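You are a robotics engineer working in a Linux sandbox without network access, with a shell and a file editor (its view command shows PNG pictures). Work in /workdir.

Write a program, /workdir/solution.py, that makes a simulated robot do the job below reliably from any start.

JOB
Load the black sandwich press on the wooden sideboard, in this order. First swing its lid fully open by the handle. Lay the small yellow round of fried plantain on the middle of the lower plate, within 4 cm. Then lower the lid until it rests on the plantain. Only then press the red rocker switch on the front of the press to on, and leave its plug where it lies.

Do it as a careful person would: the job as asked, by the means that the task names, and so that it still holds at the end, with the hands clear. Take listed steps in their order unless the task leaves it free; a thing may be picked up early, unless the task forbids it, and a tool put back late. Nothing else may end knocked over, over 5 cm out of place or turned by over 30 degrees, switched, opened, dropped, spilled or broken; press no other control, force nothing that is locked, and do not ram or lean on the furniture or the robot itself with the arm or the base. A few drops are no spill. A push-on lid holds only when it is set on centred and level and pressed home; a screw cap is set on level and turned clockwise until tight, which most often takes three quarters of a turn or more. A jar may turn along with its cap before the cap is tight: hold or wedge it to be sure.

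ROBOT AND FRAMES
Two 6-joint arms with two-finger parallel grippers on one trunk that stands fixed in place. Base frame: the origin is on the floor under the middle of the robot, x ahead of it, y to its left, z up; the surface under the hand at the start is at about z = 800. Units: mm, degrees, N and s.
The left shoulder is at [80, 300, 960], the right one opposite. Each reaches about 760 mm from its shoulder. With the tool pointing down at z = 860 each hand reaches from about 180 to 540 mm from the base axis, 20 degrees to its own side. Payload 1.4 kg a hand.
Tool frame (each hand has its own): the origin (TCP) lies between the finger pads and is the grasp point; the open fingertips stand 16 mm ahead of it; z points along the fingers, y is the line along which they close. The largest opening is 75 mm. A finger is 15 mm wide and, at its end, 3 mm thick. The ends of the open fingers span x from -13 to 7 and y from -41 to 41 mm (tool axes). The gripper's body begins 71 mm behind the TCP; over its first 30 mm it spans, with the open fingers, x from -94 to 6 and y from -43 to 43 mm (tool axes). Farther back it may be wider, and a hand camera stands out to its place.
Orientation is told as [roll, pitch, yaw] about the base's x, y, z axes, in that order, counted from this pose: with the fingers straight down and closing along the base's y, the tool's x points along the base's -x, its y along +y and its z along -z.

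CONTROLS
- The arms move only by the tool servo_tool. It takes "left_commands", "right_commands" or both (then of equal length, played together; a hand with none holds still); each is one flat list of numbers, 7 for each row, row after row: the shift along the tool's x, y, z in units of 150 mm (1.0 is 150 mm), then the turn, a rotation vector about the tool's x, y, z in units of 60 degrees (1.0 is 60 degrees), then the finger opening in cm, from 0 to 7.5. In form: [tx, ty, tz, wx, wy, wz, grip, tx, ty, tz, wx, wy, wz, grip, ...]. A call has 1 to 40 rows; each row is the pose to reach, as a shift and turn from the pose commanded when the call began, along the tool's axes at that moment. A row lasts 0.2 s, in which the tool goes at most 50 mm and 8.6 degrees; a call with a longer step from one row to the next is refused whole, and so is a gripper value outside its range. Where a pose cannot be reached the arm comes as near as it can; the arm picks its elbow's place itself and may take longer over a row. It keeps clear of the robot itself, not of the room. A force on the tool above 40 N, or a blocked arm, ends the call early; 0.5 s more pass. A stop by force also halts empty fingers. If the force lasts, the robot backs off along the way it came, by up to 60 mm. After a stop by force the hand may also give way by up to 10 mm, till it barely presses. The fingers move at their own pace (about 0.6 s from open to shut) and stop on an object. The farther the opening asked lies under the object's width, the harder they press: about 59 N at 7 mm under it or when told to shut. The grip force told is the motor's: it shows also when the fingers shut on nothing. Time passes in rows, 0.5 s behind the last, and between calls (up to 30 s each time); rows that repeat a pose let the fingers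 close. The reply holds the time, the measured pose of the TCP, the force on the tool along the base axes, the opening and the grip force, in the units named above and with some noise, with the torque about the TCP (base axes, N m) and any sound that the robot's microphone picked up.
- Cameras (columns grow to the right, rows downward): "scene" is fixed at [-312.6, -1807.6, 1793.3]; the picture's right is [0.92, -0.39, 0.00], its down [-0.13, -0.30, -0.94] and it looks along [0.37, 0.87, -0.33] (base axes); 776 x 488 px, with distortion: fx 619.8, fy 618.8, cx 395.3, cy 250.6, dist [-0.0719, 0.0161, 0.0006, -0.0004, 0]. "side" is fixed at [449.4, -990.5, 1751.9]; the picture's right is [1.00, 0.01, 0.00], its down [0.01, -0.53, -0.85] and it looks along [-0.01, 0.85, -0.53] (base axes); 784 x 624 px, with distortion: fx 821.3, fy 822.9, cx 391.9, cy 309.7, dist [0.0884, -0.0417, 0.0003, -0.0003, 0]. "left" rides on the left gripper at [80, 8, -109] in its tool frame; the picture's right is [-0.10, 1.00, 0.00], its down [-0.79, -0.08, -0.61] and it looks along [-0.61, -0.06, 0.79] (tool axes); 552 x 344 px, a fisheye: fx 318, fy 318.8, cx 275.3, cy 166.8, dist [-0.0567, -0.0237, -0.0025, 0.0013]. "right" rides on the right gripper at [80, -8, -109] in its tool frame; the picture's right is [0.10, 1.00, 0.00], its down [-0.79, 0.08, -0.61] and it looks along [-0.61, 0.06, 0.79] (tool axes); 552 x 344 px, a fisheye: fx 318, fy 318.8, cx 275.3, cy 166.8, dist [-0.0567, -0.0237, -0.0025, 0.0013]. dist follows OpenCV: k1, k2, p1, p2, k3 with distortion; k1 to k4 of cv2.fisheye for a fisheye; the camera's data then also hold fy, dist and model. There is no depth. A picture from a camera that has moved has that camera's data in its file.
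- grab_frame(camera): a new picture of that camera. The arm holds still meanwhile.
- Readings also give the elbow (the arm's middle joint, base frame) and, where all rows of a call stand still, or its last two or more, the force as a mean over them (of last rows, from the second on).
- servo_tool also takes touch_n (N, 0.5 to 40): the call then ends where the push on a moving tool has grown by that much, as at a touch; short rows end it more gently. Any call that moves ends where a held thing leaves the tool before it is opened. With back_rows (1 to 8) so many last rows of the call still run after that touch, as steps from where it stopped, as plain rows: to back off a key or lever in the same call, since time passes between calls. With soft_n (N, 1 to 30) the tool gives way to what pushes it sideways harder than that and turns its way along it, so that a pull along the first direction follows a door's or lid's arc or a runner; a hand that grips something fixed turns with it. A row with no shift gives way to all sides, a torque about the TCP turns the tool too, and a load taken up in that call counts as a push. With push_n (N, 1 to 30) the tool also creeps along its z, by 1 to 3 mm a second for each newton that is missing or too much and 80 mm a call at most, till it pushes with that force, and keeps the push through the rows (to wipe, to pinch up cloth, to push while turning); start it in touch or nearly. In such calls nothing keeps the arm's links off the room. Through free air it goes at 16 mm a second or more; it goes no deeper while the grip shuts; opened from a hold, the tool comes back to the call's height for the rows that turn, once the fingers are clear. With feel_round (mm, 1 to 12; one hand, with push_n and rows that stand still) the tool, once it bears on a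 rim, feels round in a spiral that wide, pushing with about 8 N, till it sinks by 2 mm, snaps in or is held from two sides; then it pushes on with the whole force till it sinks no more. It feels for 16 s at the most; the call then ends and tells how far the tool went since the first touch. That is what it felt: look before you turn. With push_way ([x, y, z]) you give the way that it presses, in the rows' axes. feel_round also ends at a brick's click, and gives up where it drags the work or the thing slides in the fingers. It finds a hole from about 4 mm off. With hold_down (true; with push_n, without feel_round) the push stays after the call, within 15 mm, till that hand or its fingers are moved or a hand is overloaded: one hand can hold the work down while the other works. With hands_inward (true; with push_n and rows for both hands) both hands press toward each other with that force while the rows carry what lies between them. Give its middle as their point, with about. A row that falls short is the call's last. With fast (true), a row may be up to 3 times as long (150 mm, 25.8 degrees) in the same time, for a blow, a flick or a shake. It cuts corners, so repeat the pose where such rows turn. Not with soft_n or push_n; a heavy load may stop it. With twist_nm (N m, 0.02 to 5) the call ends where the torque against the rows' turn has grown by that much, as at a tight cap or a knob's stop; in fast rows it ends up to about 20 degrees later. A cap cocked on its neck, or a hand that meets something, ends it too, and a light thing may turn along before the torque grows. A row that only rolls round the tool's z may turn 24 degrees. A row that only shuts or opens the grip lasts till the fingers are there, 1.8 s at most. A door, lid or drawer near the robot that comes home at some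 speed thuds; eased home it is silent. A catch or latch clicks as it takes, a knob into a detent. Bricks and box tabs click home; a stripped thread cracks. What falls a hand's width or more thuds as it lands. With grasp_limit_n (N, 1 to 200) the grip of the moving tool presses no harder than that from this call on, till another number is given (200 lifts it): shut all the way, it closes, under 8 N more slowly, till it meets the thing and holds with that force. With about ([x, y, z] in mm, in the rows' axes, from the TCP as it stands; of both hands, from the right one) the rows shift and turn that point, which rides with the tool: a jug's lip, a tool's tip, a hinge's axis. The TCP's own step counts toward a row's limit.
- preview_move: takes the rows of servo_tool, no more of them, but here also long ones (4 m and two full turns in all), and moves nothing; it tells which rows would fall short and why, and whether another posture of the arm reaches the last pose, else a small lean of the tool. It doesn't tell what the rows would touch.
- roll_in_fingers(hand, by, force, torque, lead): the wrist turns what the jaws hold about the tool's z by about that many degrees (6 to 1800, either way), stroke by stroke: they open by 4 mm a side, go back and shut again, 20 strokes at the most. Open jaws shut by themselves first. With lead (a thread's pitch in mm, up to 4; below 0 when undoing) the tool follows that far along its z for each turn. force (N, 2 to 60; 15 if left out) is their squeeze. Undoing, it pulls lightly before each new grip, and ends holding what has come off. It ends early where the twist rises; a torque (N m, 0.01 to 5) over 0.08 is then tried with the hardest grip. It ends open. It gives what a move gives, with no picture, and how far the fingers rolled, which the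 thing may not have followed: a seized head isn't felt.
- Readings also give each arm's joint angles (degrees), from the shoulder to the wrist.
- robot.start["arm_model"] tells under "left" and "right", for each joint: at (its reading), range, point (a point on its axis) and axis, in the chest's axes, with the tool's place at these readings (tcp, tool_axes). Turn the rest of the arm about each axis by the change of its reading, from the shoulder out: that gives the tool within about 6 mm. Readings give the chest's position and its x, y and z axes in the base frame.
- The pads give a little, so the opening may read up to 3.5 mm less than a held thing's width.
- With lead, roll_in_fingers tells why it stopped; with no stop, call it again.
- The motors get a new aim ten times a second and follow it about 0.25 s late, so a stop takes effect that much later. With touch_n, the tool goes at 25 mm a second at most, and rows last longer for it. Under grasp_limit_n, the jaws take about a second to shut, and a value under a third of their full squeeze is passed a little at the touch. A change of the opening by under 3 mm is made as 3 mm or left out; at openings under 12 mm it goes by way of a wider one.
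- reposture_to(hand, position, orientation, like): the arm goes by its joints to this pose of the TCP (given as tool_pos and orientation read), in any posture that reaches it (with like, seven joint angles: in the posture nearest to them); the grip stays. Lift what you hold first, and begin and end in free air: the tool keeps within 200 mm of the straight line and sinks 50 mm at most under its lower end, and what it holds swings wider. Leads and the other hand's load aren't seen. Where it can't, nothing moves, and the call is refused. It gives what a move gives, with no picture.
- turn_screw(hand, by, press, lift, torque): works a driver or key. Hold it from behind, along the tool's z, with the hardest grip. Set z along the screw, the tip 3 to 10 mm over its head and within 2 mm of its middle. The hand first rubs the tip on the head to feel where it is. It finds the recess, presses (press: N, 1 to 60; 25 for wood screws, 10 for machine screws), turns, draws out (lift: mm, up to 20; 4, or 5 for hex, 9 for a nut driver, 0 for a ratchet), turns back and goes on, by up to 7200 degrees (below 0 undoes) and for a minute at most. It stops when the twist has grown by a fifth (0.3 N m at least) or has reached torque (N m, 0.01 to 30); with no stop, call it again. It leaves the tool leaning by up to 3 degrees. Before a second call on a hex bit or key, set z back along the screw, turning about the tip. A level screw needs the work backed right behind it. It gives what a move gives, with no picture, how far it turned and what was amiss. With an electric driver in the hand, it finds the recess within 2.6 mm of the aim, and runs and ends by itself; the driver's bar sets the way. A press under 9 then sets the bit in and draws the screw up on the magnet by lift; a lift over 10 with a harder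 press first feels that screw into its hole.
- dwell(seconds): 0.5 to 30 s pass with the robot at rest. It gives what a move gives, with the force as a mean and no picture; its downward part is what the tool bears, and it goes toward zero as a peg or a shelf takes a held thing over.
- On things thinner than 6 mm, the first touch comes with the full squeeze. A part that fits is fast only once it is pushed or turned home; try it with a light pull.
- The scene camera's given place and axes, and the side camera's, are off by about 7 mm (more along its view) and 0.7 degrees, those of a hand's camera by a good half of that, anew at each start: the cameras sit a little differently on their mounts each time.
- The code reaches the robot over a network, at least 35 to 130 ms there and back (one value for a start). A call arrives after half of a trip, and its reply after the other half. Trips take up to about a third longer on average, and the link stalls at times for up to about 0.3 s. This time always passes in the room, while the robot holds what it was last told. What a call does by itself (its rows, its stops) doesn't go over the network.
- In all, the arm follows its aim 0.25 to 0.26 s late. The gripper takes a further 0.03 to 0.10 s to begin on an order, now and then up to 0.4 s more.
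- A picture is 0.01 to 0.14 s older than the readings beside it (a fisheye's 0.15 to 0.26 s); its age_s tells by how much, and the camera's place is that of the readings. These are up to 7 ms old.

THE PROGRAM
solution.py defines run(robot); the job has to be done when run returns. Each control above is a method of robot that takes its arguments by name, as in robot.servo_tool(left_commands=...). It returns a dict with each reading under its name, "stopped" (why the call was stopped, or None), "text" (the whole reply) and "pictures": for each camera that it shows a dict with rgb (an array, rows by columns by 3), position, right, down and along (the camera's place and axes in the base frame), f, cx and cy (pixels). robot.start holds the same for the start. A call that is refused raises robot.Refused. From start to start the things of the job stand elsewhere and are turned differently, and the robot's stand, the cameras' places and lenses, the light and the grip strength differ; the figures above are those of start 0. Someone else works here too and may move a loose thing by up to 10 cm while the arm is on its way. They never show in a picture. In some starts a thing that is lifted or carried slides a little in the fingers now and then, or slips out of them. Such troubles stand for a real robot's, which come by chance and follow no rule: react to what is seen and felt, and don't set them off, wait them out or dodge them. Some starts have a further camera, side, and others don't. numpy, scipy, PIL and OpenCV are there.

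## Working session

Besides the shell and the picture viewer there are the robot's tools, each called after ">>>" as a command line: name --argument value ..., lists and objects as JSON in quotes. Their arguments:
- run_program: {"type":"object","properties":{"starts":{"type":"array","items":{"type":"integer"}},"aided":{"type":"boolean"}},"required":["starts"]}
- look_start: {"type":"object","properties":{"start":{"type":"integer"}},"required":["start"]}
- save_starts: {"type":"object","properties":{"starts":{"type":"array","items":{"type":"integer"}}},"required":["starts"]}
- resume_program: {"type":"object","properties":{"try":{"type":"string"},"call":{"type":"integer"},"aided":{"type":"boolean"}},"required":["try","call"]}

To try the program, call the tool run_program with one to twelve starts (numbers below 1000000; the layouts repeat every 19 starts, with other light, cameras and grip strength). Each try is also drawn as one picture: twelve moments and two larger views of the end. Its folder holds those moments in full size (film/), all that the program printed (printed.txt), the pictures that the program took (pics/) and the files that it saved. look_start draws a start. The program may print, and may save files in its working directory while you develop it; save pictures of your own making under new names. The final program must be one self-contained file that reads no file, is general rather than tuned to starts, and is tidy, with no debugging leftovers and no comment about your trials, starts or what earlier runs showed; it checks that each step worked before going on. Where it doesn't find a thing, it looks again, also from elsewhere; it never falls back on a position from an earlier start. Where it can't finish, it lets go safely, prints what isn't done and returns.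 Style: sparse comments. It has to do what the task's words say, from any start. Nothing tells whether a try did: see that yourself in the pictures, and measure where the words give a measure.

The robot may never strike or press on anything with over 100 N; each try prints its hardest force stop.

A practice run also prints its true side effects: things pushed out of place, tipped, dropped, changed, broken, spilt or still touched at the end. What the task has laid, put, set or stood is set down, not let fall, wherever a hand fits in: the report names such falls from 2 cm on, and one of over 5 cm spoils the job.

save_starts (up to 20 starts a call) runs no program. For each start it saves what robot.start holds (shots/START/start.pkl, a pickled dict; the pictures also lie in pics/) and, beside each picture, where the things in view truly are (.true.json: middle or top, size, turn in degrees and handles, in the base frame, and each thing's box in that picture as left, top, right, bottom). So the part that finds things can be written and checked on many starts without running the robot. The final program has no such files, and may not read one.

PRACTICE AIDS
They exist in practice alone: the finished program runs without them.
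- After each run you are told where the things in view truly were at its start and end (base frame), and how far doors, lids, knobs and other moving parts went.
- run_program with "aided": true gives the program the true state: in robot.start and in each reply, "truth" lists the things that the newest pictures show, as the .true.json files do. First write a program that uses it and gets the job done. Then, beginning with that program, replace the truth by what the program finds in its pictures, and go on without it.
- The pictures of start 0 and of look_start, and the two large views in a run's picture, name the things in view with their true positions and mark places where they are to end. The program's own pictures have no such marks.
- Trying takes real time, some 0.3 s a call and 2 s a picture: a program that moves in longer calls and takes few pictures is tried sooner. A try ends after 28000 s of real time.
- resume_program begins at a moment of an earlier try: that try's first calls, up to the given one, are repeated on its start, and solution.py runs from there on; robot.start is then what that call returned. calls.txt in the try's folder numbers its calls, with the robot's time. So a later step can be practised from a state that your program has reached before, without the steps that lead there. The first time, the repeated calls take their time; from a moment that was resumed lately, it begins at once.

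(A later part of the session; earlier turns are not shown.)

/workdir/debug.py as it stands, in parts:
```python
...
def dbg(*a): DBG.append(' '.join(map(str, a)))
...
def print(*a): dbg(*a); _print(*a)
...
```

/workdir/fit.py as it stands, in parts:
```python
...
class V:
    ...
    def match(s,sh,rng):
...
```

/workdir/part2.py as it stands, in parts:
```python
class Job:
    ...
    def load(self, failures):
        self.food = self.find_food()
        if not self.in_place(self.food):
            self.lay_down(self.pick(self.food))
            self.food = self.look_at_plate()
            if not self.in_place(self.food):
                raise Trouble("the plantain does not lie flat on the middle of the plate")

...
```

>>> run_program --starts '[100,101,102,103,104,105,106,107]'

```text
start 100: the program ran to its end; ended at 162 s after 83 calls; force stops 0; side effects: none; picture: runs/015_start100/film.png
truly, at the start (base frame, mm): sandwich press plate middle [472.0, 113.0, 893.0], turned to -0.0 degrees (shut 0.0, open 100.0); fried plantain round middle [487.0, -182.0, 811.0], turned -61.0 degrees; sandwich press switch middle [561.0, -19.0, 828.0], turned to -7.0 degrees (shut -7.0, open 7.0); sandwich press plug middle [379.0, 320.0, 821.0], turned -90.0 degrees; sandwich press cord middle [403.0, 294.0, 837.0]; lantern switch middle [436.0, 430.0, 835.0], turned to -0.0 degrees (shut 0.0, open 44.0); lantern bail middle [454.0, 430.0, 978.0], turned to 0.1 degrees (shut -80.0, open 80.0); storm lantern middle [500.0, 430.0, 897.0], turned -90.0 degrees; radio middle [552.0, -571.0, 896.0], turned -95.0 degrees; sandwich press middle [476.0, 135.0, 834.0], turned -10.0 degrees; radio volume knob middle [496.0, -618.0, 856.0], turned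 to 0.0 degrees (shut 0.0, open 270.0); storm lantern cord middle [642.0, 335.0, 845.0]; top sideboard drawer middle [414.0, -50.0, 630.0], slid to 0.0 (shut 0.0, open 308.0); coin middle [344.0, -654.0, 811.0], turned 129.0 degrees; radio tuning knob middle [492.0, -665.0, 856.0], turned to 0.0 degrees (shut 0.0, open 270.0); coin middle [382.0, -670.0, 809.0], turned 170.0 degrees
truly, at the end (base frame, mm): sandwich press plate middle [473.0, 115.0, 905.0], turned to 5.2 degrees (shut 0.0, open 100.0); fried plantain round middle [473.0, 118.0, 869.0], turned -32.0 degrees; sandwich press switch middle [561.0, -18.0, 827.0], turned to 7.0 degrees (shut -7.0, open 7.0); sandwich press cord middle [403.0, 294.0, 837.0]; sandwich press plug middle [379.0, 320.0, 821.0], turned -90.0 degrees; sandwich press middle [476.0, 136.0, 834.0], turned -10.0 degrees; lantern bail middle [454.0, 430.0, 978.0], turned to 0.1 degrees (shut -80.0, open 80.0); radio middle [552.0, -571.0, 896.0], turned -95.0 degrees; lantern switch middle [436.0, 430.0, 835.0], turned to -0.0 degrees (shut 0.0, open 44.0); storm lantern middle [500.0, 430.0, 897.0], turned -90.0 degrees; top sideboard drawer middle [414.0, -50.0, 630.0], slid to 0.0 (shut 0.0, open 308.0); radio volume knob middle [496.0, -618.0, 856.0], turned to 0.0 degrees (shut 0.0, open 270.0); storm lantern plug middle [688.0, 300.0, 1000.0], turned -90.0 degrees
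truly, parts that move: sandwich press plate turns from 0 (shut) to 100 (open) degrees: -0 at the start, -0 to 100 on the way, 5.2 at the end; sandwich press switch turns from -7 (shut) to 7 (open) degrees: -7 at the start, -7 to 7 on the way, 7 at the end; lantern switch turns from 0 (shut) to 44 (open) degrees: -0 at the start, -0 to -0 on the way, -0 at the end; lantern bail turns from -80 (shut) to 80 (open) degrees: 0.1 at the start, 0.1 to 0.1 on the way, 0.1 at the end; radio volume knob turns from 0 (shut) to 270 (open) degrees: 0 at the start, 0 to 0 on the way, 0 at the end; top sideboard drawer slides from 0 (shut) to 308 (open) mm: 0 at the start, 0 to 0 on the way, 0 at the end; radio tuning knob turns from 0 (shut) to 270 (open) degrees: 0 at the start, 0 to 0 on the way, 0 at the end; middle sideboard drawer slides from 0 (shut) to 308 (open) mm: 0 at the start, 0 to 0 on the way, 0 at the end
The press is loaded, shut on the plantain and switched on.

start 101: the program ran to its end; ended at 171 s after 88 calls; force stops 0; side effects: none; picture: runs/015_start101/film.png
truly, at the start (base frame, mm): sandwich press plate middle [522.0, 113.0, 893.0], turned to -0.0 degrees (shut 0.0, open 100.0); fried plantain round middle [340.0, -233.0, 811.0], turned -86.0 degrees; sandwich press switch middle [611.0, -19.0, 828.0], turned to -7.0 degrees (shut -7.0, open 7.0); sandwich press plug middle [429.0, 320.0, 821.0], turned -90.0 degrees; sandwich press cord middle [453.0, 294.0, 837.0]; lantern switch middle [486.0, 430.0, 835.0], turned to -0.0 degrees (shut 0.0, open 44.0); lantern bail middle [504.0, 430.0, 978.0], turned to 0.1 degrees (shut -80.0, open 80.0); storm lantern middle [550.0, 430.0, 897.0], turned -90.0 degrees; sandwich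 press middle [526.0, 135.0, 834.0], turned -10.0 degrees; radio middle [602.0, -571.0, 896.0], turned -95.0 degrees; radio volume knob middle [546.0, -618.0, 856.0], turned to 0.0 degrees (shut 0.0, open 270.0); coin middle [394.0, -654.0, 811.0], turned 129.0 degrees; top sideboard drawer middle [464.0, -50.0, 630.0], slid to 0.0 (shut 0.0, open 308.0); trinket dish middle [410.0, -670.0, 812.0], turned 90.0 degrees; door key middle [410.0, -670.0, 812.0], turned 120.0 degrees; coin middle [432.0, -670.0, 809.0], turned 170.0 degrees
truly, at the end (base frame, mm): sandwich press plate middle [523.0, 115.0, 906.0], turned to 5.2 degrees (shut 0.0, open 100.0); fried plantain round middle [521.0, 119.0, 869.0], turned -58.0 degrees; sandwich press switch middle [611.0, -18.0, 827.0], turned to 6.9 degrees (shut -7.0, open 7.0); sandwich press cord middle [453.0, 294.0, 837.0]; sandwich press middle [526.0, 136.0, 834.0], turned -10.0 degrees; lantern bail middle [504.0, 430.0, 978.0], turned to 0.1 degrees (shut -80.0, open 80.0); radio middle [602.0, -571.0, 896.0], turned -95.0 degrees; lantern switch middle [486.0, 430.0, 835.0], turned to -0.0 degrees (shut 0.0, open 44.0); storm lantern middle [550.0, 430.0, 897.0], turned -90.0 degrees; top sideboard drawer middle [464.0, -50.0, 630.0], slid to 0.0 (shut 0.0, open 308.0); radio volume knob middle [546.0, -618.0, 856.0], turned to 0.0 degrees (shut 0.0, open 270.0); storm lantern plug middle [738.0, 300.0, 1000.0], turned -90.0 degrees
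truly, parts that move: sandwich press plate turns from 0 (shut) to 100 (open) degrees: -0 at the start, -0 to 100 on the way, 5.2 at the end; sandwich press switch turns from -7 (shut) to 7 (open) degrees: -7 at the start, -7 to 7 on the way, 6.9 at the end; lantern switch turns from 0 (shut) to 44 (open) degrees: -0 at the start, -0 to -0 on the way, -0 at the end; lantern bail turns from -80 (shut) to 80 (open) degrees: 0.1 at the start, 0.1 to 0.1 on the way, 0.1 at the end; radio volume knob turns from 0 (shut) to 270 (open) degrees: 0 at the start, 0 to 0 on the way, 0 at the end; top sideboard drawer slides from 0 (shut) to 308 (open) mm: 0 at the start, 0 to 0 on the way, 0 at the end; radio tuning knob turns from 0 (shut) to 270 (open) degrees: 0 at the start, 0 to 0 on the way, 0 at the end; middle sideboard drawer slides from 0 (shut) to 308 (open) mm: 0 at the start, 0 to 0 on the way, 0 at the end
The press is loaded, shut on the plantain and switched on.

start 102: the program ran to its end; ended at 178 s after 90 calls; force stops 0; side effects: none; picture: runs/015_start102/film.png
truly, at the start (base frame, mm): sandwich press plate middle [572.0, 113.0, 893.0], turned to -0.0 degrees (shut 0.0, open 100.0); fried plantain round middle [481.0, -203.0, 811.0], turned -162.0 degrees; sandwich press switch middle [661.0, -19.0, 828.0], turned to -7.0 degrees (shut -7.0, open 7.0); sandwich press plug middle [479.0, 320.0, 821.0], turned -90.0 degrees; sandwich press cord middle [503.0, 294.0, 837.0]; lantern switch middle [536.0, 430.0, 835.0], turned to -0.0 degrees (shut 0.0, open 44.0); lantern bail middle [554.0, 430.0, 978.0], turned to 0.1 degrees (shut -80.0, open 80.0); storm lantern middle [600.0, 430.0, 897.0], turned -90.0 degrees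; sandwich press middle [576.0, 135.0, 834.0], turned -10.0 degrees; coin middle [444.0, -654.0, 811.0], turned 129.0 degrees; radio middle [652.0, -571.0, 896.0], turned -95.0 degrees; top sideboard drawer middle [514.0, -50.0, 630.0], slid to 0.0 (shut 0.0, open 308.0); radio volume knob middle [596.0, -618.0, 856.0], turned to 0.0 degrees (shut 0.0, open 270.0); trinket dish middle [460.0, -670.0, 812.0], turned 90.0 degrees; door key middle [460.0, -670.0, 812.0], turned 120.0 degrees; coin middle [482.0, -670.0, 809.0], turned 170.0 degrees
truly, at the end (base frame, mm): sandwich press plate middle [573.0, 116.0, 906.0], turned to 5.3 degrees (shut 0.0, open 100.0); fried plantain round middle [574.0, 121.0, 869.0], turned -132.0 degrees; sandwich press switch middle [661.0, -18.0, 827.0], turned to 7.0 degrees (shut -7.0, open 7.0); sandwich press cord middle [503.0, 295.0, 837.0]; sandwich press plug middle [479.0, 320.0, 821.0], turned -90.0 degrees; sandwich press middle [576.0, 136.0, 834.0], turned -10.0 degrees; lantern bail middle [554.0, 430.0, 978.0], turned to 0.1 degrees (shut -80.0, open 80.0); radio middle [652.0, -571.0, 896.0], turned -95.0 degrees; storm lantern middle [600.0, 430.0, 897.0], turned -90.0 degrees; top sideboard drawer middle [514.0, -50.0, 630.0], slid to 0.0 (shut 0.0, open 308.0); radio volume knob middle [596.0, -618.0, 856.0], turned to 0.0 degrees (shut 0.0, open 270.0); storm lantern plug middle [788.0, 300.0, 1000.0], turned -90.0 degrees
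truly, parts that move: sandwich press plate turns from 0 (shut) to 100 (open) degrees: -0 at the start, -0 to 100 on the way, 5.3 at the end; sandwich press switch turns from -7 (shut) to 7 (open) degrees: -7 at the start, -7 to 7 on the way, 7 at the end; lantern switch turns from 0 (shut) to 44 (open) degrees: -0 at the start, -0 to -0 on the way, -0 at the end; lantern bail turns from -80 (shut) to 80 (open) degrees: 0.1 at the start, 0.1 to 0.1 on the way, 0.1 at the end; top sideboard drawer slides from 0 (shut) to 308 (open) mm: 0 at the start, 0 to 0 on the way, 0 at the end; radio volume knob turns from 0 (shut) to 270 (open) degrees: 0 at the start, 0 to 0 on the way, 0 at the end; radio tuning knob turns from 0 (shut) to 270 (open) degrees: 0 at the start, 0 to 0 on the way, 0 at the end
The press is loaded, shut on the plantain and switched on.

start 103: the program ran to its end; ended at 167 s after 86 calls; force stops 0; side effects: none; picture: runs/015_start103/film.png
truly, at the start (base frame, mm): sandwich press plate middle [522.0, 113.0, 893.0], turned to -0.0 degrees (shut 0.0, open 100.0); fried plantain round middle [505.0, -172.0, 811.0], turned 135.0 degrees; sandwich press switch middle [611.0, -19.0, 828.0], turned to -7.0 degrees (shut -7.0, open 7.0); sandwich press plug middle [429.0, 320.0, 821.0], turned -90.0 degrees; sandwich press cord middle [453.0, 294.0, 837.0]; lantern switch middle [486.0, 430.0, 835.0], turned to -0.0 degrees (shut 0.0, open 44.0); lantern bail middle [504.0, 430.0, 978.0], turned to 0.1 degrees (shut -80.0, open 80.0); storm lantern middle [550.0, 430.0, 897.0], turned -90.0 degrees; sandwich press middle [526.0, 135.0, 834.0], turned -10.0 degrees; radio middle [602.0, -571.0, 896.0], turned -95.0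 degrees; radio volume knob middle [546.0, -618.0, 856.0], turned to 0.0 degrees (shut 0.0, open 270.0); top sideboard drawer middle [464.0, -50.0, 630.0], slid to 0.0 (shut 0.0, open 308.0); trinket dish middle [410.0, -670.0, 812.0], turned 90.0 degrees; coin middle [432.0, -670.0, 809.0], turned 170.0 degrees; storm lantern cord middle [692.0, 335.0, 845.0]; radio tuning knob middle [542.0, -665.0, 856.0], turned to 0.0 degrees (shut 0.0, open 270.0)
truly, at the end (base frame, mm): sandwich press plate middle [523.0, 115.0, 905.0], turned to 4.9 degrees (shut 0.0, open 100.0); fried plantain round middle [521.0, 121.0, 869.0], turned 160.0 degrees; sandwich press switch middle [611.0, -18.0, 827.0], turned to 7.0 degrees (shut -7.0, open 7.0); sandwich press cord middle [453.0, 294.0, 837.0]; sandwich press plug middle [429.0, 320.0, 821.0], turned -90.0 degrees; sandwich press middle [526.0, 136.0, 834.0], turned -10.0 degrees; lantern bail middle [504.0, 430.0, 978.0], turned to 0.1 degrees (shut -80.0, open 80.0); radio middle [602.0, -571.0, 896.0], turned -95.0 degrees; lantern switch middle [486.0, 430.0, 835.0], turned to -0.0 degrees (shut 0.0, open 44.0); storm lantern middle [550.0, 430.0, 897.0], turned -90.0 degrees; top sideboard drawer middle [464.0, -50.0, 630.0], slid to 0.0 (shut 0.0, open 308.0); radio volume knob middle [546.0, -618.0, 856.0], turned to 0.0 degrees (shut 0.0, open 270.0); storm lantern plug middle [738.0, 300.0, 1000.0], turned -90.0 degrees
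truly, parts that move: sandwich press plate turns from 0 (shut) to 100 (open) degrees: -0 at the start, -0 to 100 on the way, 4.9 at the end; sandwich press switch turns from -7 (shut) to 7 (open) degrees: -7 at the start, -7 to 7 on the way, 7 at the end; lantern switch turns from 0 (shut) to 44 (open) degrees: -0 at the start, -0 to -0 on the way, -0 at the end; lantern bail turns from -80 (shut) to 80 (open) degrees: 0.1 at the start, 0.1 to 0.1 on the way, 0.1 at the end; radio volume knob turns from 0 (shut) to 270 (open) degrees: 0 at the start, 0 to 0 on the way, 0 at the end; top sideboard drawer slides from 0 (shut) to 308 (open) mm: 0 at the start, 0 to 0 on the way, 0 at the end; radio tuning knob turns from 0 (shut) to 270 (open) degrees: 0 at the start, 0 to 0 on the way, 0 at the end; middle sideboard drawer slides from 0 (shut) to 308 (open) mm: 0 at the start, 0 to 0 on the way, 0 at the end
The press is loaded, shut on the plantain and switched on.

start 104: the program ran to its end; ended at 173 s after 85 calls; force stops 0; side effects: none; picture: runs/015_start104/film.png
truly, at the start (base frame, mm): sandwich press plate middle [522.0, 113.0, 893.0], turned to -0.0 degrees (shut 0.0, open 100.0); fried plantain round middle [516.0, -196.0, 811.0], turned 174.0 degrees; sandwich press switch middle [611.0, -19.0, 828.0], turned to -7.0 degrees (shut -7.0, open 7.0); sandwich press plug middle [429.0, 320.0, 821.0], turned -90.0 degrees; sandwich press cord middle [453.0, 294.0, 837.0]; lantern switch middle [486.0, 430.0, 835.0], turned to -0.0 degrees (shut 0.0, open 44.0); lantern bail middle [504.0, 430.0, 978.0], turned to 0.1 degrees (shut -80.0, open 80.0); storm lantern middle [550.0, 430.0, 897.0], turned -90.0 degrees; sandwich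 press middle [526.0, 135.0, 834.0], turned -10.0 degrees; radio middle [602.0, -571.0, 896.0], turned -95.0 degrees; radio volume knob middle [546.0, -618.0, 856.0], turned to 0.0 degrees (shut 0.0, open 270.0); coin middle [394.0, -654.0, 811.0], turned 129.0 degrees; top sideboard drawer middle [464.0, -50.0, 630.0], slid to 0.0 (shut 0.0, open 308.0); trinket dish middle [410.0, -670.0, 812.0], turned 90.0 degrees; door key middle [410.0, -670.0, 812.0], turned 120.0 degrees; coin middle [432.0, -670.0, 809.0], turned 170.0 degrees
truly, at the end (base frame, mm): sandwich press plate middle [523.0, 115.0, 905.0], turned to 4.9 degrees (shut 0.0, open 100.0); fried plantain round middle [519.0, 117.0, 869.0], turned -158.0 degrees; sandwich press switch middle [611.0, -18.0, 827.0], turned to 7.0 degrees (shut -7.0, open 7.0); sandwich press cord middle [453.0, 295.0, 837.0]; sandwich press middle [526.0, 136.0, 834.0], turned -10.0 degrees; lantern bail middle [504.0, 430.0, 978.0], turned to 0.1 degrees (shut -80.0, open 80.0); radio middle [602.0, -571.0, 896.0], turned -95.0 degrees; lantern switch middle [486.0, 430.0, 835.0], turned to -0.0 degrees (shut 0.0, open 44.0); storm lantern middle [550.0, 430.0, 897.0], turned -90.0 degrees; top sideboard drawer middle [464.0, -50.0, 630.0], slid to 0.0 (shut 0.0, open 308.0); radio volume knob middle [546.0, -618.0, 856.0], turned to 0.0 degrees (shut 0.0, open 270.0); storm lantern plug middle [738.0, 300.0, 1000.0], turned -90.0 degrees
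truly, parts that move: sandwich press plate turns from 0 (shut) to 100 (open) degrees: -0 at the start, -0 to 100 on the way, 4.9 at the end; sandwich press switch turns from -7 (shut) to 7 (open) degrees: -7 at the start, -7 to 7 on the way, 7 at the end; lantern switch turns from 0 (shut) to 44 (open) degrees: -0 at the start, -0 to -0 on the way, -0 at the end; lantern bail turns from -80 (shut) to 80 (open) degrees: 0.1 at the start, 0.1 to 0.1 on the way, 0.1 at the end; radio volume knob turns from 0 (shut) to 270 (open) degrees: 0 at the start, 0 to 0 on the way, 0 at the end; top sideboard drawer slides from 0 (shut) to 308 (open) mm: 0 at the start, 0 to 0 on the way, 0 at the end; radio tuning knob turns from 0 (shut) to 270 (open) degrees: 0 at the start, 0 to 0 on the way, 0 at the end; middle sideboard drawer slides from 0 (shut) to 308 (open) mm: 0 at the start, 0 to 0 on the way, 0 at the end
The press is loaded, shut on the plantain and switched on.

start 105: the program ran to its end; ended at 163 s after 81 calls; force stops 0; side effects: none; picture: runs/015_start105/film.png
truly, at the start (base frame, mm): sandwich press plate middle [522.0, 163.0, 893.0], turned to -0.0 degrees (shut 0.0, open 100.0); fried plantain round middle [442.0, -223.0, 811.0], turned 147.0 degrees; sandwich press switch middle [611.0, 31.0, 828.0], turned to -7.0 degrees (shut -7.0, open 7.0); sandwich press plug middle [429.0, 370.0, 821.0], turned -90.0 degrees; sandwich press cord middle [453.0, 344.0, 837.0]; sandwich press middle [526.0, 185.0, 834.0], turned -10.0 degrees; lantern switch middle [486.0, 480.0, 835.0], turned to -0.0 degrees (shut 0.0, open 44.0); lantern bail middle [504.0, 480.0, 978.0], turned to 0.1 degrees (shut -80.0, open 80.0); radio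 middle [602.0, -521.0, 896.0], turned -95.0 degrees; storm lantern middle [550.0, 480.0, 897.0], turned -90.0 degrees; radio volume knob middle [546.0, -568.0, 856.0], turned to 0.0 degrees (shut 0.0, open 270.0); coin middle [394.0, -604.0, 811.0], turned 129.0 degrees; trinket dish middle [410.0, -620.0, 812.0], turned 90.0 degrees; door key middle [410.0, -620.0, 812.0], turned 120.0 degrees; coin middle [432.0, -620.0, 809.0], turned 170.0 degrees; radio tuning knob middle [542.0, -615.0, 856.0], turned to 0.0 degrees (shut 0.0, open 270.0)
truly, at the end (base frame, mm): sandwich press plate middle [523.0, 165.0, 905.0], turned to 5.0 degrees (shut 0.0, open 100.0); fried plantain round middle [523.0, 168.0, 869.0], turned -179.0 degrees; sandwich press switch middle [611.0, 32.0, 827.0], turned to 7.0 degrees (shut -7.0, open 7.0); sandwich press cord middle [453.0, 345.0, 837.0]; sandwich press middle [526.0, 186.0, 834.0], turned -10.0 degrees; lantern bail middle [504.0, 480.0, 978.0], turned to 0.1 degrees (shut -80.0, open 80.0); radio middle [602.0, -521.0, 896.0], turned -95.0 degrees; storm lantern middle [550.0, 480.0, 897.0], turned -90.0 degrees; radio volume knob middle [546.0, -568.0, 856.0], turned to 0.0 degrees (shut 0.0, open 270.0); storm lantern plug middle [738.0, 350.0, 1000.0], turned -90.0 degrees
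truly, parts that move: sandwich press plate turns from 0 (shut) to 100 (open) degrees: -0 at the start, -0 to 100 on the way, 5 at the end; sandwich press switch turns from -7 (shut) to 7 (open) degrees: -7 at the start, -7 to 7 on the way, 7 at the end; lantern switch turns from 0 (shut) to 44 (open) degrees: -0 at the start, -0 to -0 on the way, -0 at the end; lantern bail turns from -80 (shut) to 80 (open) degrees: 0.1 at the start, 0.1 to 0.1 on the way, 0.1 at the end; radio volume knob turns from 0 (shut) to 270 (open) degrees: 0 at the start, 0 to 0 on the way, 0 at the end; radio tuning knob turns from 0 (shut) to 270 (open) degrees: 0 at the start, 0 to 0 on the way, 0 at the end; top sideboard drawer slides from 0 (shut) to 308 (open) mm: 0 at the start, 0 to 0 on the way, 0 at the end; middle sideboard drawer slides from 0 (shut) to 308 (open) mm: 0 at the start, 0 to 0 on the way, 0 at the end
The press is loaded, shut on the plantain and switched on.

start 106: the program ran to its end; ended at 173 s after 86 calls; force stops 0; side effects: none; picture: runs/015_start106/film.png
truly, at the start (base frame, mm): sandwich press plate middle [472.0, 113.0, 893.0], turned to -0.0 degrees (shut 0.0, open 100.0); fried plantain round middle [399.0, -190.0, 811.0], turned -137.0 degrees; sandwich press switch middle [561.0, -19.0, 828.0], turned to -7.0 degrees (shut -7.0, open 7.0); sandwich press plug middle [379.0, 320.0, 821.0], turned -90.0 degrees; sandwich press cord middle [403.0, 294.0, 837.0]; lantern switch middle [436.0, 430.0, 835.0], turned to -0.0 degrees (shut 0.0, open 44.0); lantern bail middle [454.0, 430.0, 978.0], turned to 0.1 degrees (shut -80.0, open 80.0); storm lantern middle [500.0, 430.0, 897.0], turned -90.0 degrees; sandwich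 press middle [476.0, 135.0, 834.0], turned -10.0 degrees; radio middle [552.0, -571.0, 896.0], turned -95.0 degrees; radio volume knob middle [496.0, -618.0, 856.0], turned to 0.0 degrees (shut 0.0, open 270.0); storm lantern cord middle [642.0, 335.0, 845.0]; top sideboard drawer middle [414.0, -50.0, 630.0], slid to 0.0 (shut 0.0, open 308.0); coin middle [344.0, -654.0, 811.0], turned 129.0 degrees; coin middle [382.0, -670.0, 809.0], turned 170.0 degrees; radio tuning knob middle [492.0, -665.0, 856.0], turned to 0.0 degrees (shut 0.0, open 270.0)
truly, at the end (base frame, mm): sandwich press plate middle [473.0, 115.0, 905.0], turned to 4.9 degrees (shut 0.0, open 100.0); fried plantain round middle [470.0, 120.0, 869.0], turned -110.0 degrees; sandwich press switch middle [561.0, -18.0, 827.0], turned to 7.0 degrees (shut -7.0, open 7.0); sandwich press cord middle [403.0, 294.0, 837.0]; sandwich press plug middle [379.0, 320.0, 821.0], turned -90.0 degrees; sandwich press middle [476.0, 136.0, 834.0], turned -10.0 degrees; lantern bail middle [454.0, 430.0, 978.0], turned to 0.1 degrees (shut -80.0, open 80.0); lantern switch middle [436.0, 430.0, 835.0], turned to -0.0 degrees (shut 0.0, open 44.0); radio middle [552.0, -571.0, 896.0], turned -95.0 degrees; storm lantern middle [500.0, 430.0, 897.0], turned -90.0 degrees; top sideboard drawer middle [414.0, -50.0, 630.0], slid to 0.0 (shut 0.0, open 308.0); radio volume knob middle [496.0, -618.0, 856.0], turned to 0.0 degrees (shut 0.0, open 270.0); storm lantern plug middle [688.0, 300.0, 1000.0], turned -90.0 degrees
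truly, parts that move: sandwich press plate turns from 0 (shut) to 100 (open) degrees: -0 at the start, -0 to 100 on the way, 4.9 at the end; sandwich press switch turns from -7 (shut) to 7 (open) degrees: -7 at the start, -7 to 7 on the way, 7 at the end; lantern switch turns from 0 (shut) to 44 (open) degrees: -0 at the start, -0 to -0 on the way, -0 at the end; lantern bail turns from -80 (shut) to 80 (open) degrees: 0.1 at the start, 0.1 to 0.1 on the way, 0.1 at the end; radio volume knob turns from 0 (shut) to 270 (open) degrees: 0 at the start, 0 to 0 on the way, 0 at the end; top sideboard drawer slides from 0 (shut) to 308 (open) mm: 0 at the start, 0 to 0 on the way, 0 at the end; radio tuning knob turns from 0 (shut) to 270 (open) degrees: 0 at the start, 0 to 0 on the way, 0 at the end; middle sideboard drawer slides from 0 (shut) to 308 (open) mm: 0 at the start, 0 to 0 on the way, 0 at the end
The press is loaded, shut on the plantain and switched on.

start 107: the program ran to its end; ended at 169 s after 85 calls; force stops 0; side effects: none; picture: runs/015_start107/film.png
truly, at the start (base frame, mm): sandwich press plate middle [522.0, 113.0, 893.0], turned to -0.0 degrees (shut 0.0, open 100.0); fried plantain round middle [448.0, -165.0, 811.0], turned -139.0 degrees; sandwich press switch middle [611.0, -19.0, 828.0], turned to -7.0 degrees (shut -7.0, open 7.0); sandwich press plug middle [429.0, 320.0, 821.0], turned -90.0 degrees; sandwich press cord middle [453.0, 294.0, 837.0]; lantern switch middle [486.0, 430.0, 835.0], turned to -0.0 degrees (shut 0.0, open 44.0); lantern bail middle [504.0, 430.0, 978.0], turned to 0.1 degrees (shut -80.0, open 80.0); storm lantern middle [550.0, 430.0, 897.0], turned -90.0 degrees;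 sandwich press middle [526.0, 135.0, 834.0], turned -10.0 degrees; radio middle [602.0, -571.0, 896.0], turned -95.0 degrees; radio volume knob middle [546.0, -618.0, 856.0], turned to 0.0 degrees (shut 0.0, open 270.0); coin middle [394.0, -654.0, 811.0], turned 129.0 degrees; top sideboard drawer middle [464.0, -50.0, 630.0], slid to 0.0 (shut 0.0, open 308.0); trinket dish middle [410.0, -670.0, 812.0], turned 90.0 degrees; door key middle [410.0, -670.0, 812.0], turned 120.0 degrees; coin middle [432.0, -670.0, 809.0], turned 170.0 degrees
truly, at the end (base frame, mm): sandwich press plate middle [523.0, 116.0, 906.0], turned to 5.2 degrees (shut 0.0, open 100.0); fried plantain round middle [520.0, 120.0, 869.0], turned -117.0 degrees; sandwich press switch middle [611.0, -18.0, 827.0], turned to 7.0 degrees (shut -7.0, open 7.0); sandwich press cord middle [453.0, 295.0, 837.0]; sandwich press plug middle [429.0, 320.0, 821.0], turned -90.0 degrees; sandwich press middle [526.0, 136.0, 834.0], turned -10.0 degrees; lantern bail middle [504.0, 430.0, 978.0], turned to 0.1 degrees (shut -80.0, open 80.0); radio middle [602.0, -571.0, 896.0], turned -95.0 degrees; lantern switch middle [486.0, 430.0, 835.0], turned to -0.0 degrees (shut 0.0, open 44.0); storm lantern middle [550.0, 430.0, 897.0], turned -90.0 degrees; top sideboard drawer middle [464.0, -50.0, 630.0], slid to 0.0 (shut 0.0, open 308.0); radio volume knob middle [546.0, -618.0, 856.0], turned to 0.0 degrees (shut 0.0, open 270.0); storm lantern plug middle [738.0, 300.0, 1000.0], turned -90.0 degrees
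truly, parts that move: sandwich press plate turns from 0 (shut) to 100 (open) degrees: -0 at the start, -0 to 100 on the way, 5.2 at the end; sandwich press switch turns from -7 (shut) to 7 (open) degrees: -7 at the start, -7 to 7 on the way, 7 at the end; lantern switch turns from 0 (shut) to 44 (open) degrees: -0 at the start, -0 to -0 on the way, -0 at the end; lantern bail turns from -80 (shut) to 80 (open) degrees: 0.1 at the start, 0.1 to 0.1 on the way, 0.1 at the end; radio volume knob turns from 0 (shut) to 270 (open) degrees: 0 at the start, 0 to 0 on the way, 0 at the end; top sideboard drawer slides from 0 (shut) to 308 (open) mm: 0 at the start, 0 to 0 on the way, 0 at the end; radio tuning knob turns from 0 (shut) to 270 (open) degrees: 0 at the start, 0 to 0 on the way, 0 at the end; middle sideboard drawer slides from 0 (shut) to 308 (open) mm: 0 at the start, 0 to 0 on the way, 0 at the end
The press is loaded, shut on the plantain and switched on.
```

```bash
cd /workdir && cat > summ.py <<'E'
import sys,re
for d in sys.argv[1:]:
    T=open(d+'/dbg.txt').read().split('\n')
    fits=[(m[1],m[2]) for l in T if (m:=re.match(r' fit#(\d+) . (FAILED|[\d.]+)',l))]
    food=[m[1] for l in T if (m:=re.match(r' food#\d+ \[.*wh\d ([\d.]+)',l))]
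    held=[l[6:] for l in T if l.startswith(' held')]
    lids=[m[1] for l in T if (m:=re.match(r' fit#.* lid ([\d.]+)',l))]
    sw=[m[1]+':'+m[2] for l in T if (m:=re.match(r' swing (\S+) hand (\S+)',l))]
    print(d.split('/')[-1],' '.join(f"{a}:{b[1:] if b!='FAILED' else 'X'}" for a,b in fits),'| food',' '.join(food))
    print('     held',held,sw,[l.strip() for l in T if 'NOTE' in l or 'lamp' in l or 'Trying' in l or 'Stopped' in l])
E
python summ.py runs/015_* runs/014_*
```

```text
015_start100 0:.90 1:.96 2:.95 3:.85 4:.82 6:.90 7:.95 13:.87 14:.96 15:.90 16:.67 17:.80 | food 0.31 0.32 0.24 0.88 0.27
     held ['[ 4.9  0.7 11.8] 29.1', '[ 4.7  0.9 11.6] 29.1'] ['0>102:101.1', '101>12:11.3', '12>4:6.5'] ['NOTE 152.4 heard: click', 'lamp#18 True']
015_start101 0:.87 1:.95 2:.94 3:.85 4:.85 6:.77 7:.93 14:.80 15:.91 16:.79 17:.63 18:.71 | food 0.16 0.23 0.23 0.58 0.42
     held ['[ 1.8 -0.3 10. ] 29.6', '[ 1.3 -0.3  9.7] 29.6'] ['0>102:101.3', '100>12:9.5', '12>4:5.8'] ['NOTE 161.3 heard: click', 'lamp#19 True']
015_start102 0:.90 1:.91 2:.96 3:.84 4:.80 6:.85 7:.94 13:.75 14:.92 15:.64 16:.81 17:.69 | food 0.35 0.27 0.30 0.83 0.42
     held ['[ 2.5  0.3 10.4] 29.3', '[ 4.4  0.7 11.6] 29.3'] ['0>102:101.0', '100>12:11.3', '12>4:6.4'] ['NOTE 167.4 heard: click', 'lamp#18 True']
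015_start103 0:.93 1:.96 2:.94 3:.83 4:.82 6:.87 7:.95 13:.82 14:.94 15:.87 16:.74 17:.77 | food 0.34 0.33 0.36 0.56 0.28
     held ['[ 3.6 -0.8 10.9] 29.1', '[ 3.5 -0.5 10.8] 29.1'] ['0>102:101.2', '100>12:11.1', '12>4:6.6'] ['NOTE 157.1 heard: click', 'lamp#18 True']
015_start104 0:.88 1:.92 2:.92 3:.84 4:.82 6:.83 7:.91 13:.82 14:.91 15:.86 16:.87 17:.86 | food 0.53 0.51 0.71 1.11 0.41
     held ['[ 4.3 -1.4 11.6] 29.7', '[ 4.1 -0.7 11.5] 29.7'] ['0>102:101.2', '101>12:10.4', '12>4:6.3'] ['NOTE 162.9 heard: click', 'lamp#18 True']
015_start105 0:.90 1:.97 2:.92 3:.84 4:.84 6:.89 7:.95 13:.76 14:.94 15:.80 16:.88 17:.91 | food 0.45 0.48 0.60 0.90 0.22
     held ['[ 3.  -0.3 10.7] 29.3', '[ 2.7 -0.  10.5] 29.3'] ['0>102:101.1', '101>12:11.3', '12>4:6.1'] ['NOTE 153.5 heard: click', 'lamp#18 True']
015_start106 0:.92 1:.95 2:.92 3:.89 4:.86 6:.82 7:.95 13:.82 14:.94 15:.87 16:.74 17:.68 | food 0.38 0.47 0.52 0.75 0.30
     held ['[ 6.2 -0.7 12.8] 29.1', '[ 5.6 -0.1 12.4] 29.1'] ['0>102:101.7', '100>12:10.0', '12>4:5.4'] ['NOTE 162.8 heard: click', 'lamp#18 True']
015_start107 0:.92 1:.95 2:.95 3:.79 4:.87 6:.79 7:.93 13:.80 14:.92 15:.81 16:.82 17:.84 | food 0.36 0.40 0.49 0.61 0.38
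     held ['[ 4.4 -0.7 11.6] 29.2', '[ 4.1 -0.4 11.4] 29.2'] ['0>102:101.1', '100>12:9.9', '12>4:6.5'] ['NOTE 158.9 heard: click', 'lamp#18 True']
014_start26 0:.95 1:.95 2:.74 3:.85 4:.74 6:.83 7:.91 13:.76 14:.90 15:.90 16:.78 17:.84 | food 0.70 0.65 0.88 0.95 0.46
     held ['[ 6.1 -1.1 12.5] 29.7', '[ 8.5 -0.5 13.9] 29.4'] ['0>102:101.0', '101>12:10.6', '12>4:6.3'] ['NOTE 150.0 heard: click', 'lamp#18 True']
014_start41 0:.88 1:.96 2:.97 3:.86 4:.85 6:.87 7:.95 13:.77 14:.95 15:.82 16:.84 17:.85 | food 0.23 0.23 0.33 0.69 0.37
     held ['[ 2.8  0.1 10.5] 29.4', '[ 2.4  0.2 10.2] 29.4'] ['0>102:100.3', '101>12:11.7', '12>4:6.8'] ['NOTE 157.9 heard: click', 'lamp#18 True']
014_start43 0:.92 1:.96 2:.95 3:.86 4:.84 6:.90 7:.95 13:.86 14:.94 15:.79 16:.76 17:.87 | food 0.40 0.34 0.35 0.71 0.35
     held ['[ 5.4 -0.1 12.2] 29.1', '[ 5.   0.3 11.9] 29.1'] ['0>102:100.9', '101>12:11.3', '12>4:6.4'] ['NOTE 150.2 heard: click', 'lamp#18 True']
014_start47 0:.88 1:.97 2:.86 3:.76 4:.76 6:.83 7:.94 13:.78 14:.92 15:.82 16:.53 17:.62 | food 0.30 0.40 0.20 0.57 0.43
     held ['[ 4.1 -0.1 11.3] 29.4', '[ 3.6  0.2 11. ] 29.4'] ['0>102:101.0', '100>12:10.2', '12>4:6.5'] ['NOTE 144.1 heard: click', 'lamp#18 True']
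```

```bash
cd /workdir && for d in runs/015_*; do echo $d $(grep -h "food#" $d/dbg.txt | sed 's/ up.*//; s/food//' | tr '\n' ' '); done; python - <<'E'
import pickle
L=pickle.load(open('runs/015_start100/log.pkl','rb'))
print(L[0][2]['text'][:1500]); print(L[0][2].keys())
E
```

```text
runs/015_start100 #7 None #8 [ 481.2 -192.7 809.4] #9 [ 479.6 -189.8 809. ] #10 [ 482.1 -191. 809.7] #11 [ 484.2 -189.8 807.4] #14 [472.5 110.4 870.5]
runs/015_start101 #7 None #8 None #9 [ 337.5 -234.1 810.9] #10 [ 341.3 -234.1 811.3] #11 [ 345. -233.5 808.9] #12 [ 349.1 -231.6 807.5] #15 [520.8 121.3 871.3]
runs/015_start102 #7 None #8 [ 472. -212. 811.3] #9 [ 471.9 -207.8 809.9] #10 [ 475.5 -209. 810. ] #11 [ 478.2 -207.2 807.7] #14 [567.7 111.2 871.5]
runs/015_start103 #7 None #8 [ 507.8 -182.3 810.7] #9 [ 511.6 -178.6 811. ] #10 [ 514.2 -180.2 810.8] #11 [ 515.6 -179.3 810. ] #14 [530.3 112.1 870.9]
runs/015_start104 #7 None #8 [ 517.3 -199.1 810.7] #9 [ 520.9 -195.6 811.5] #10 [ 523.8 -196.9 809.8] #11 [ 529.2 -196.3 808.2] #14 [523.7 116.7 871.1]
runs/015_start105 #7 None #8 [ 439.8 -227.6 811.6] #9 [ 441.1 -225.5 810.9] #10 [ 445.5 -226.2 809.3] #11 [ 448.9 -225.3 807.8] #14 [526.6 167.9 869.8]
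runs/015_start106 #7 None #8 [ 395.2 -190.7 811.9] #9 [ 398.5 -188.9 811.9] #10 [ 401.4 -189.5 809.8] #11 [ 404.2 -188.5 809.2] #14 [468.2 123.8 871.1]
runs/015_start107 #7 None #8 [ 455.3 -168. 811.8] #9 [ 459. -165.1 812.5] #10 [ 462.4 -166.4 810.9] #11 [ 465.2 -164.7 809.9] #14 [528.7 118.9 871.9]
t: 0.0
left_tool_pos: [291.7, 378.2, 885.2]
left_orientation: [0.4, 0.1, -0.4]
left_contact_force: [-0.1, -0.3, 0.0]
left_torque: [0.01, 0.0, 0.0]
left_opening: 75.0
left_gripper_force: 0.2
left_joint angles: [-15.6, 7.3, 0.0, 119.0, 53.7, 90.4, -15.9]
left_elbow: [112.0, 314.0, 1222.3]
right_tool_pos: [398.9, -303.2, 884.4]
right_orientation: [-0.4, -0.4, 0.0]
right_contact_force: [-0.4, -0.3, 0.3]
right_torque: [-0.02, -0.03, -0.01]
right_opening: 75.0
right_gripper_force: 0.0
right_joint angles: [-0.3, 26.8, 0.0, 93.2, 59.6, 90.4, -0.3]
right_elbow: [198.9, -301.0, 1196.0]
chest position: [0.0, -0.0, 959.9]
chest axes: [[1.0, 0.0, 0.0], [0.0, 1.0, 0.0], [0.0, 0.0, 1.0]]
dict_keys(['stopped', 'text', 't', 'left_tool_pos', 'left_orientation', 'left_contact_force', 'left_torque', 'left_opening', 'left_gripper_force', 'left_joint angles', 'left_elbow', 'right_tool_pos', 'right_orientation', 'right_contact_force', 'right_torque', 'right_opening', 'right_gripper_force', 'right_joint angles', 'right_elbow', 'chest position', 'chest axes', 'pictures', 'arm_model'])
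```

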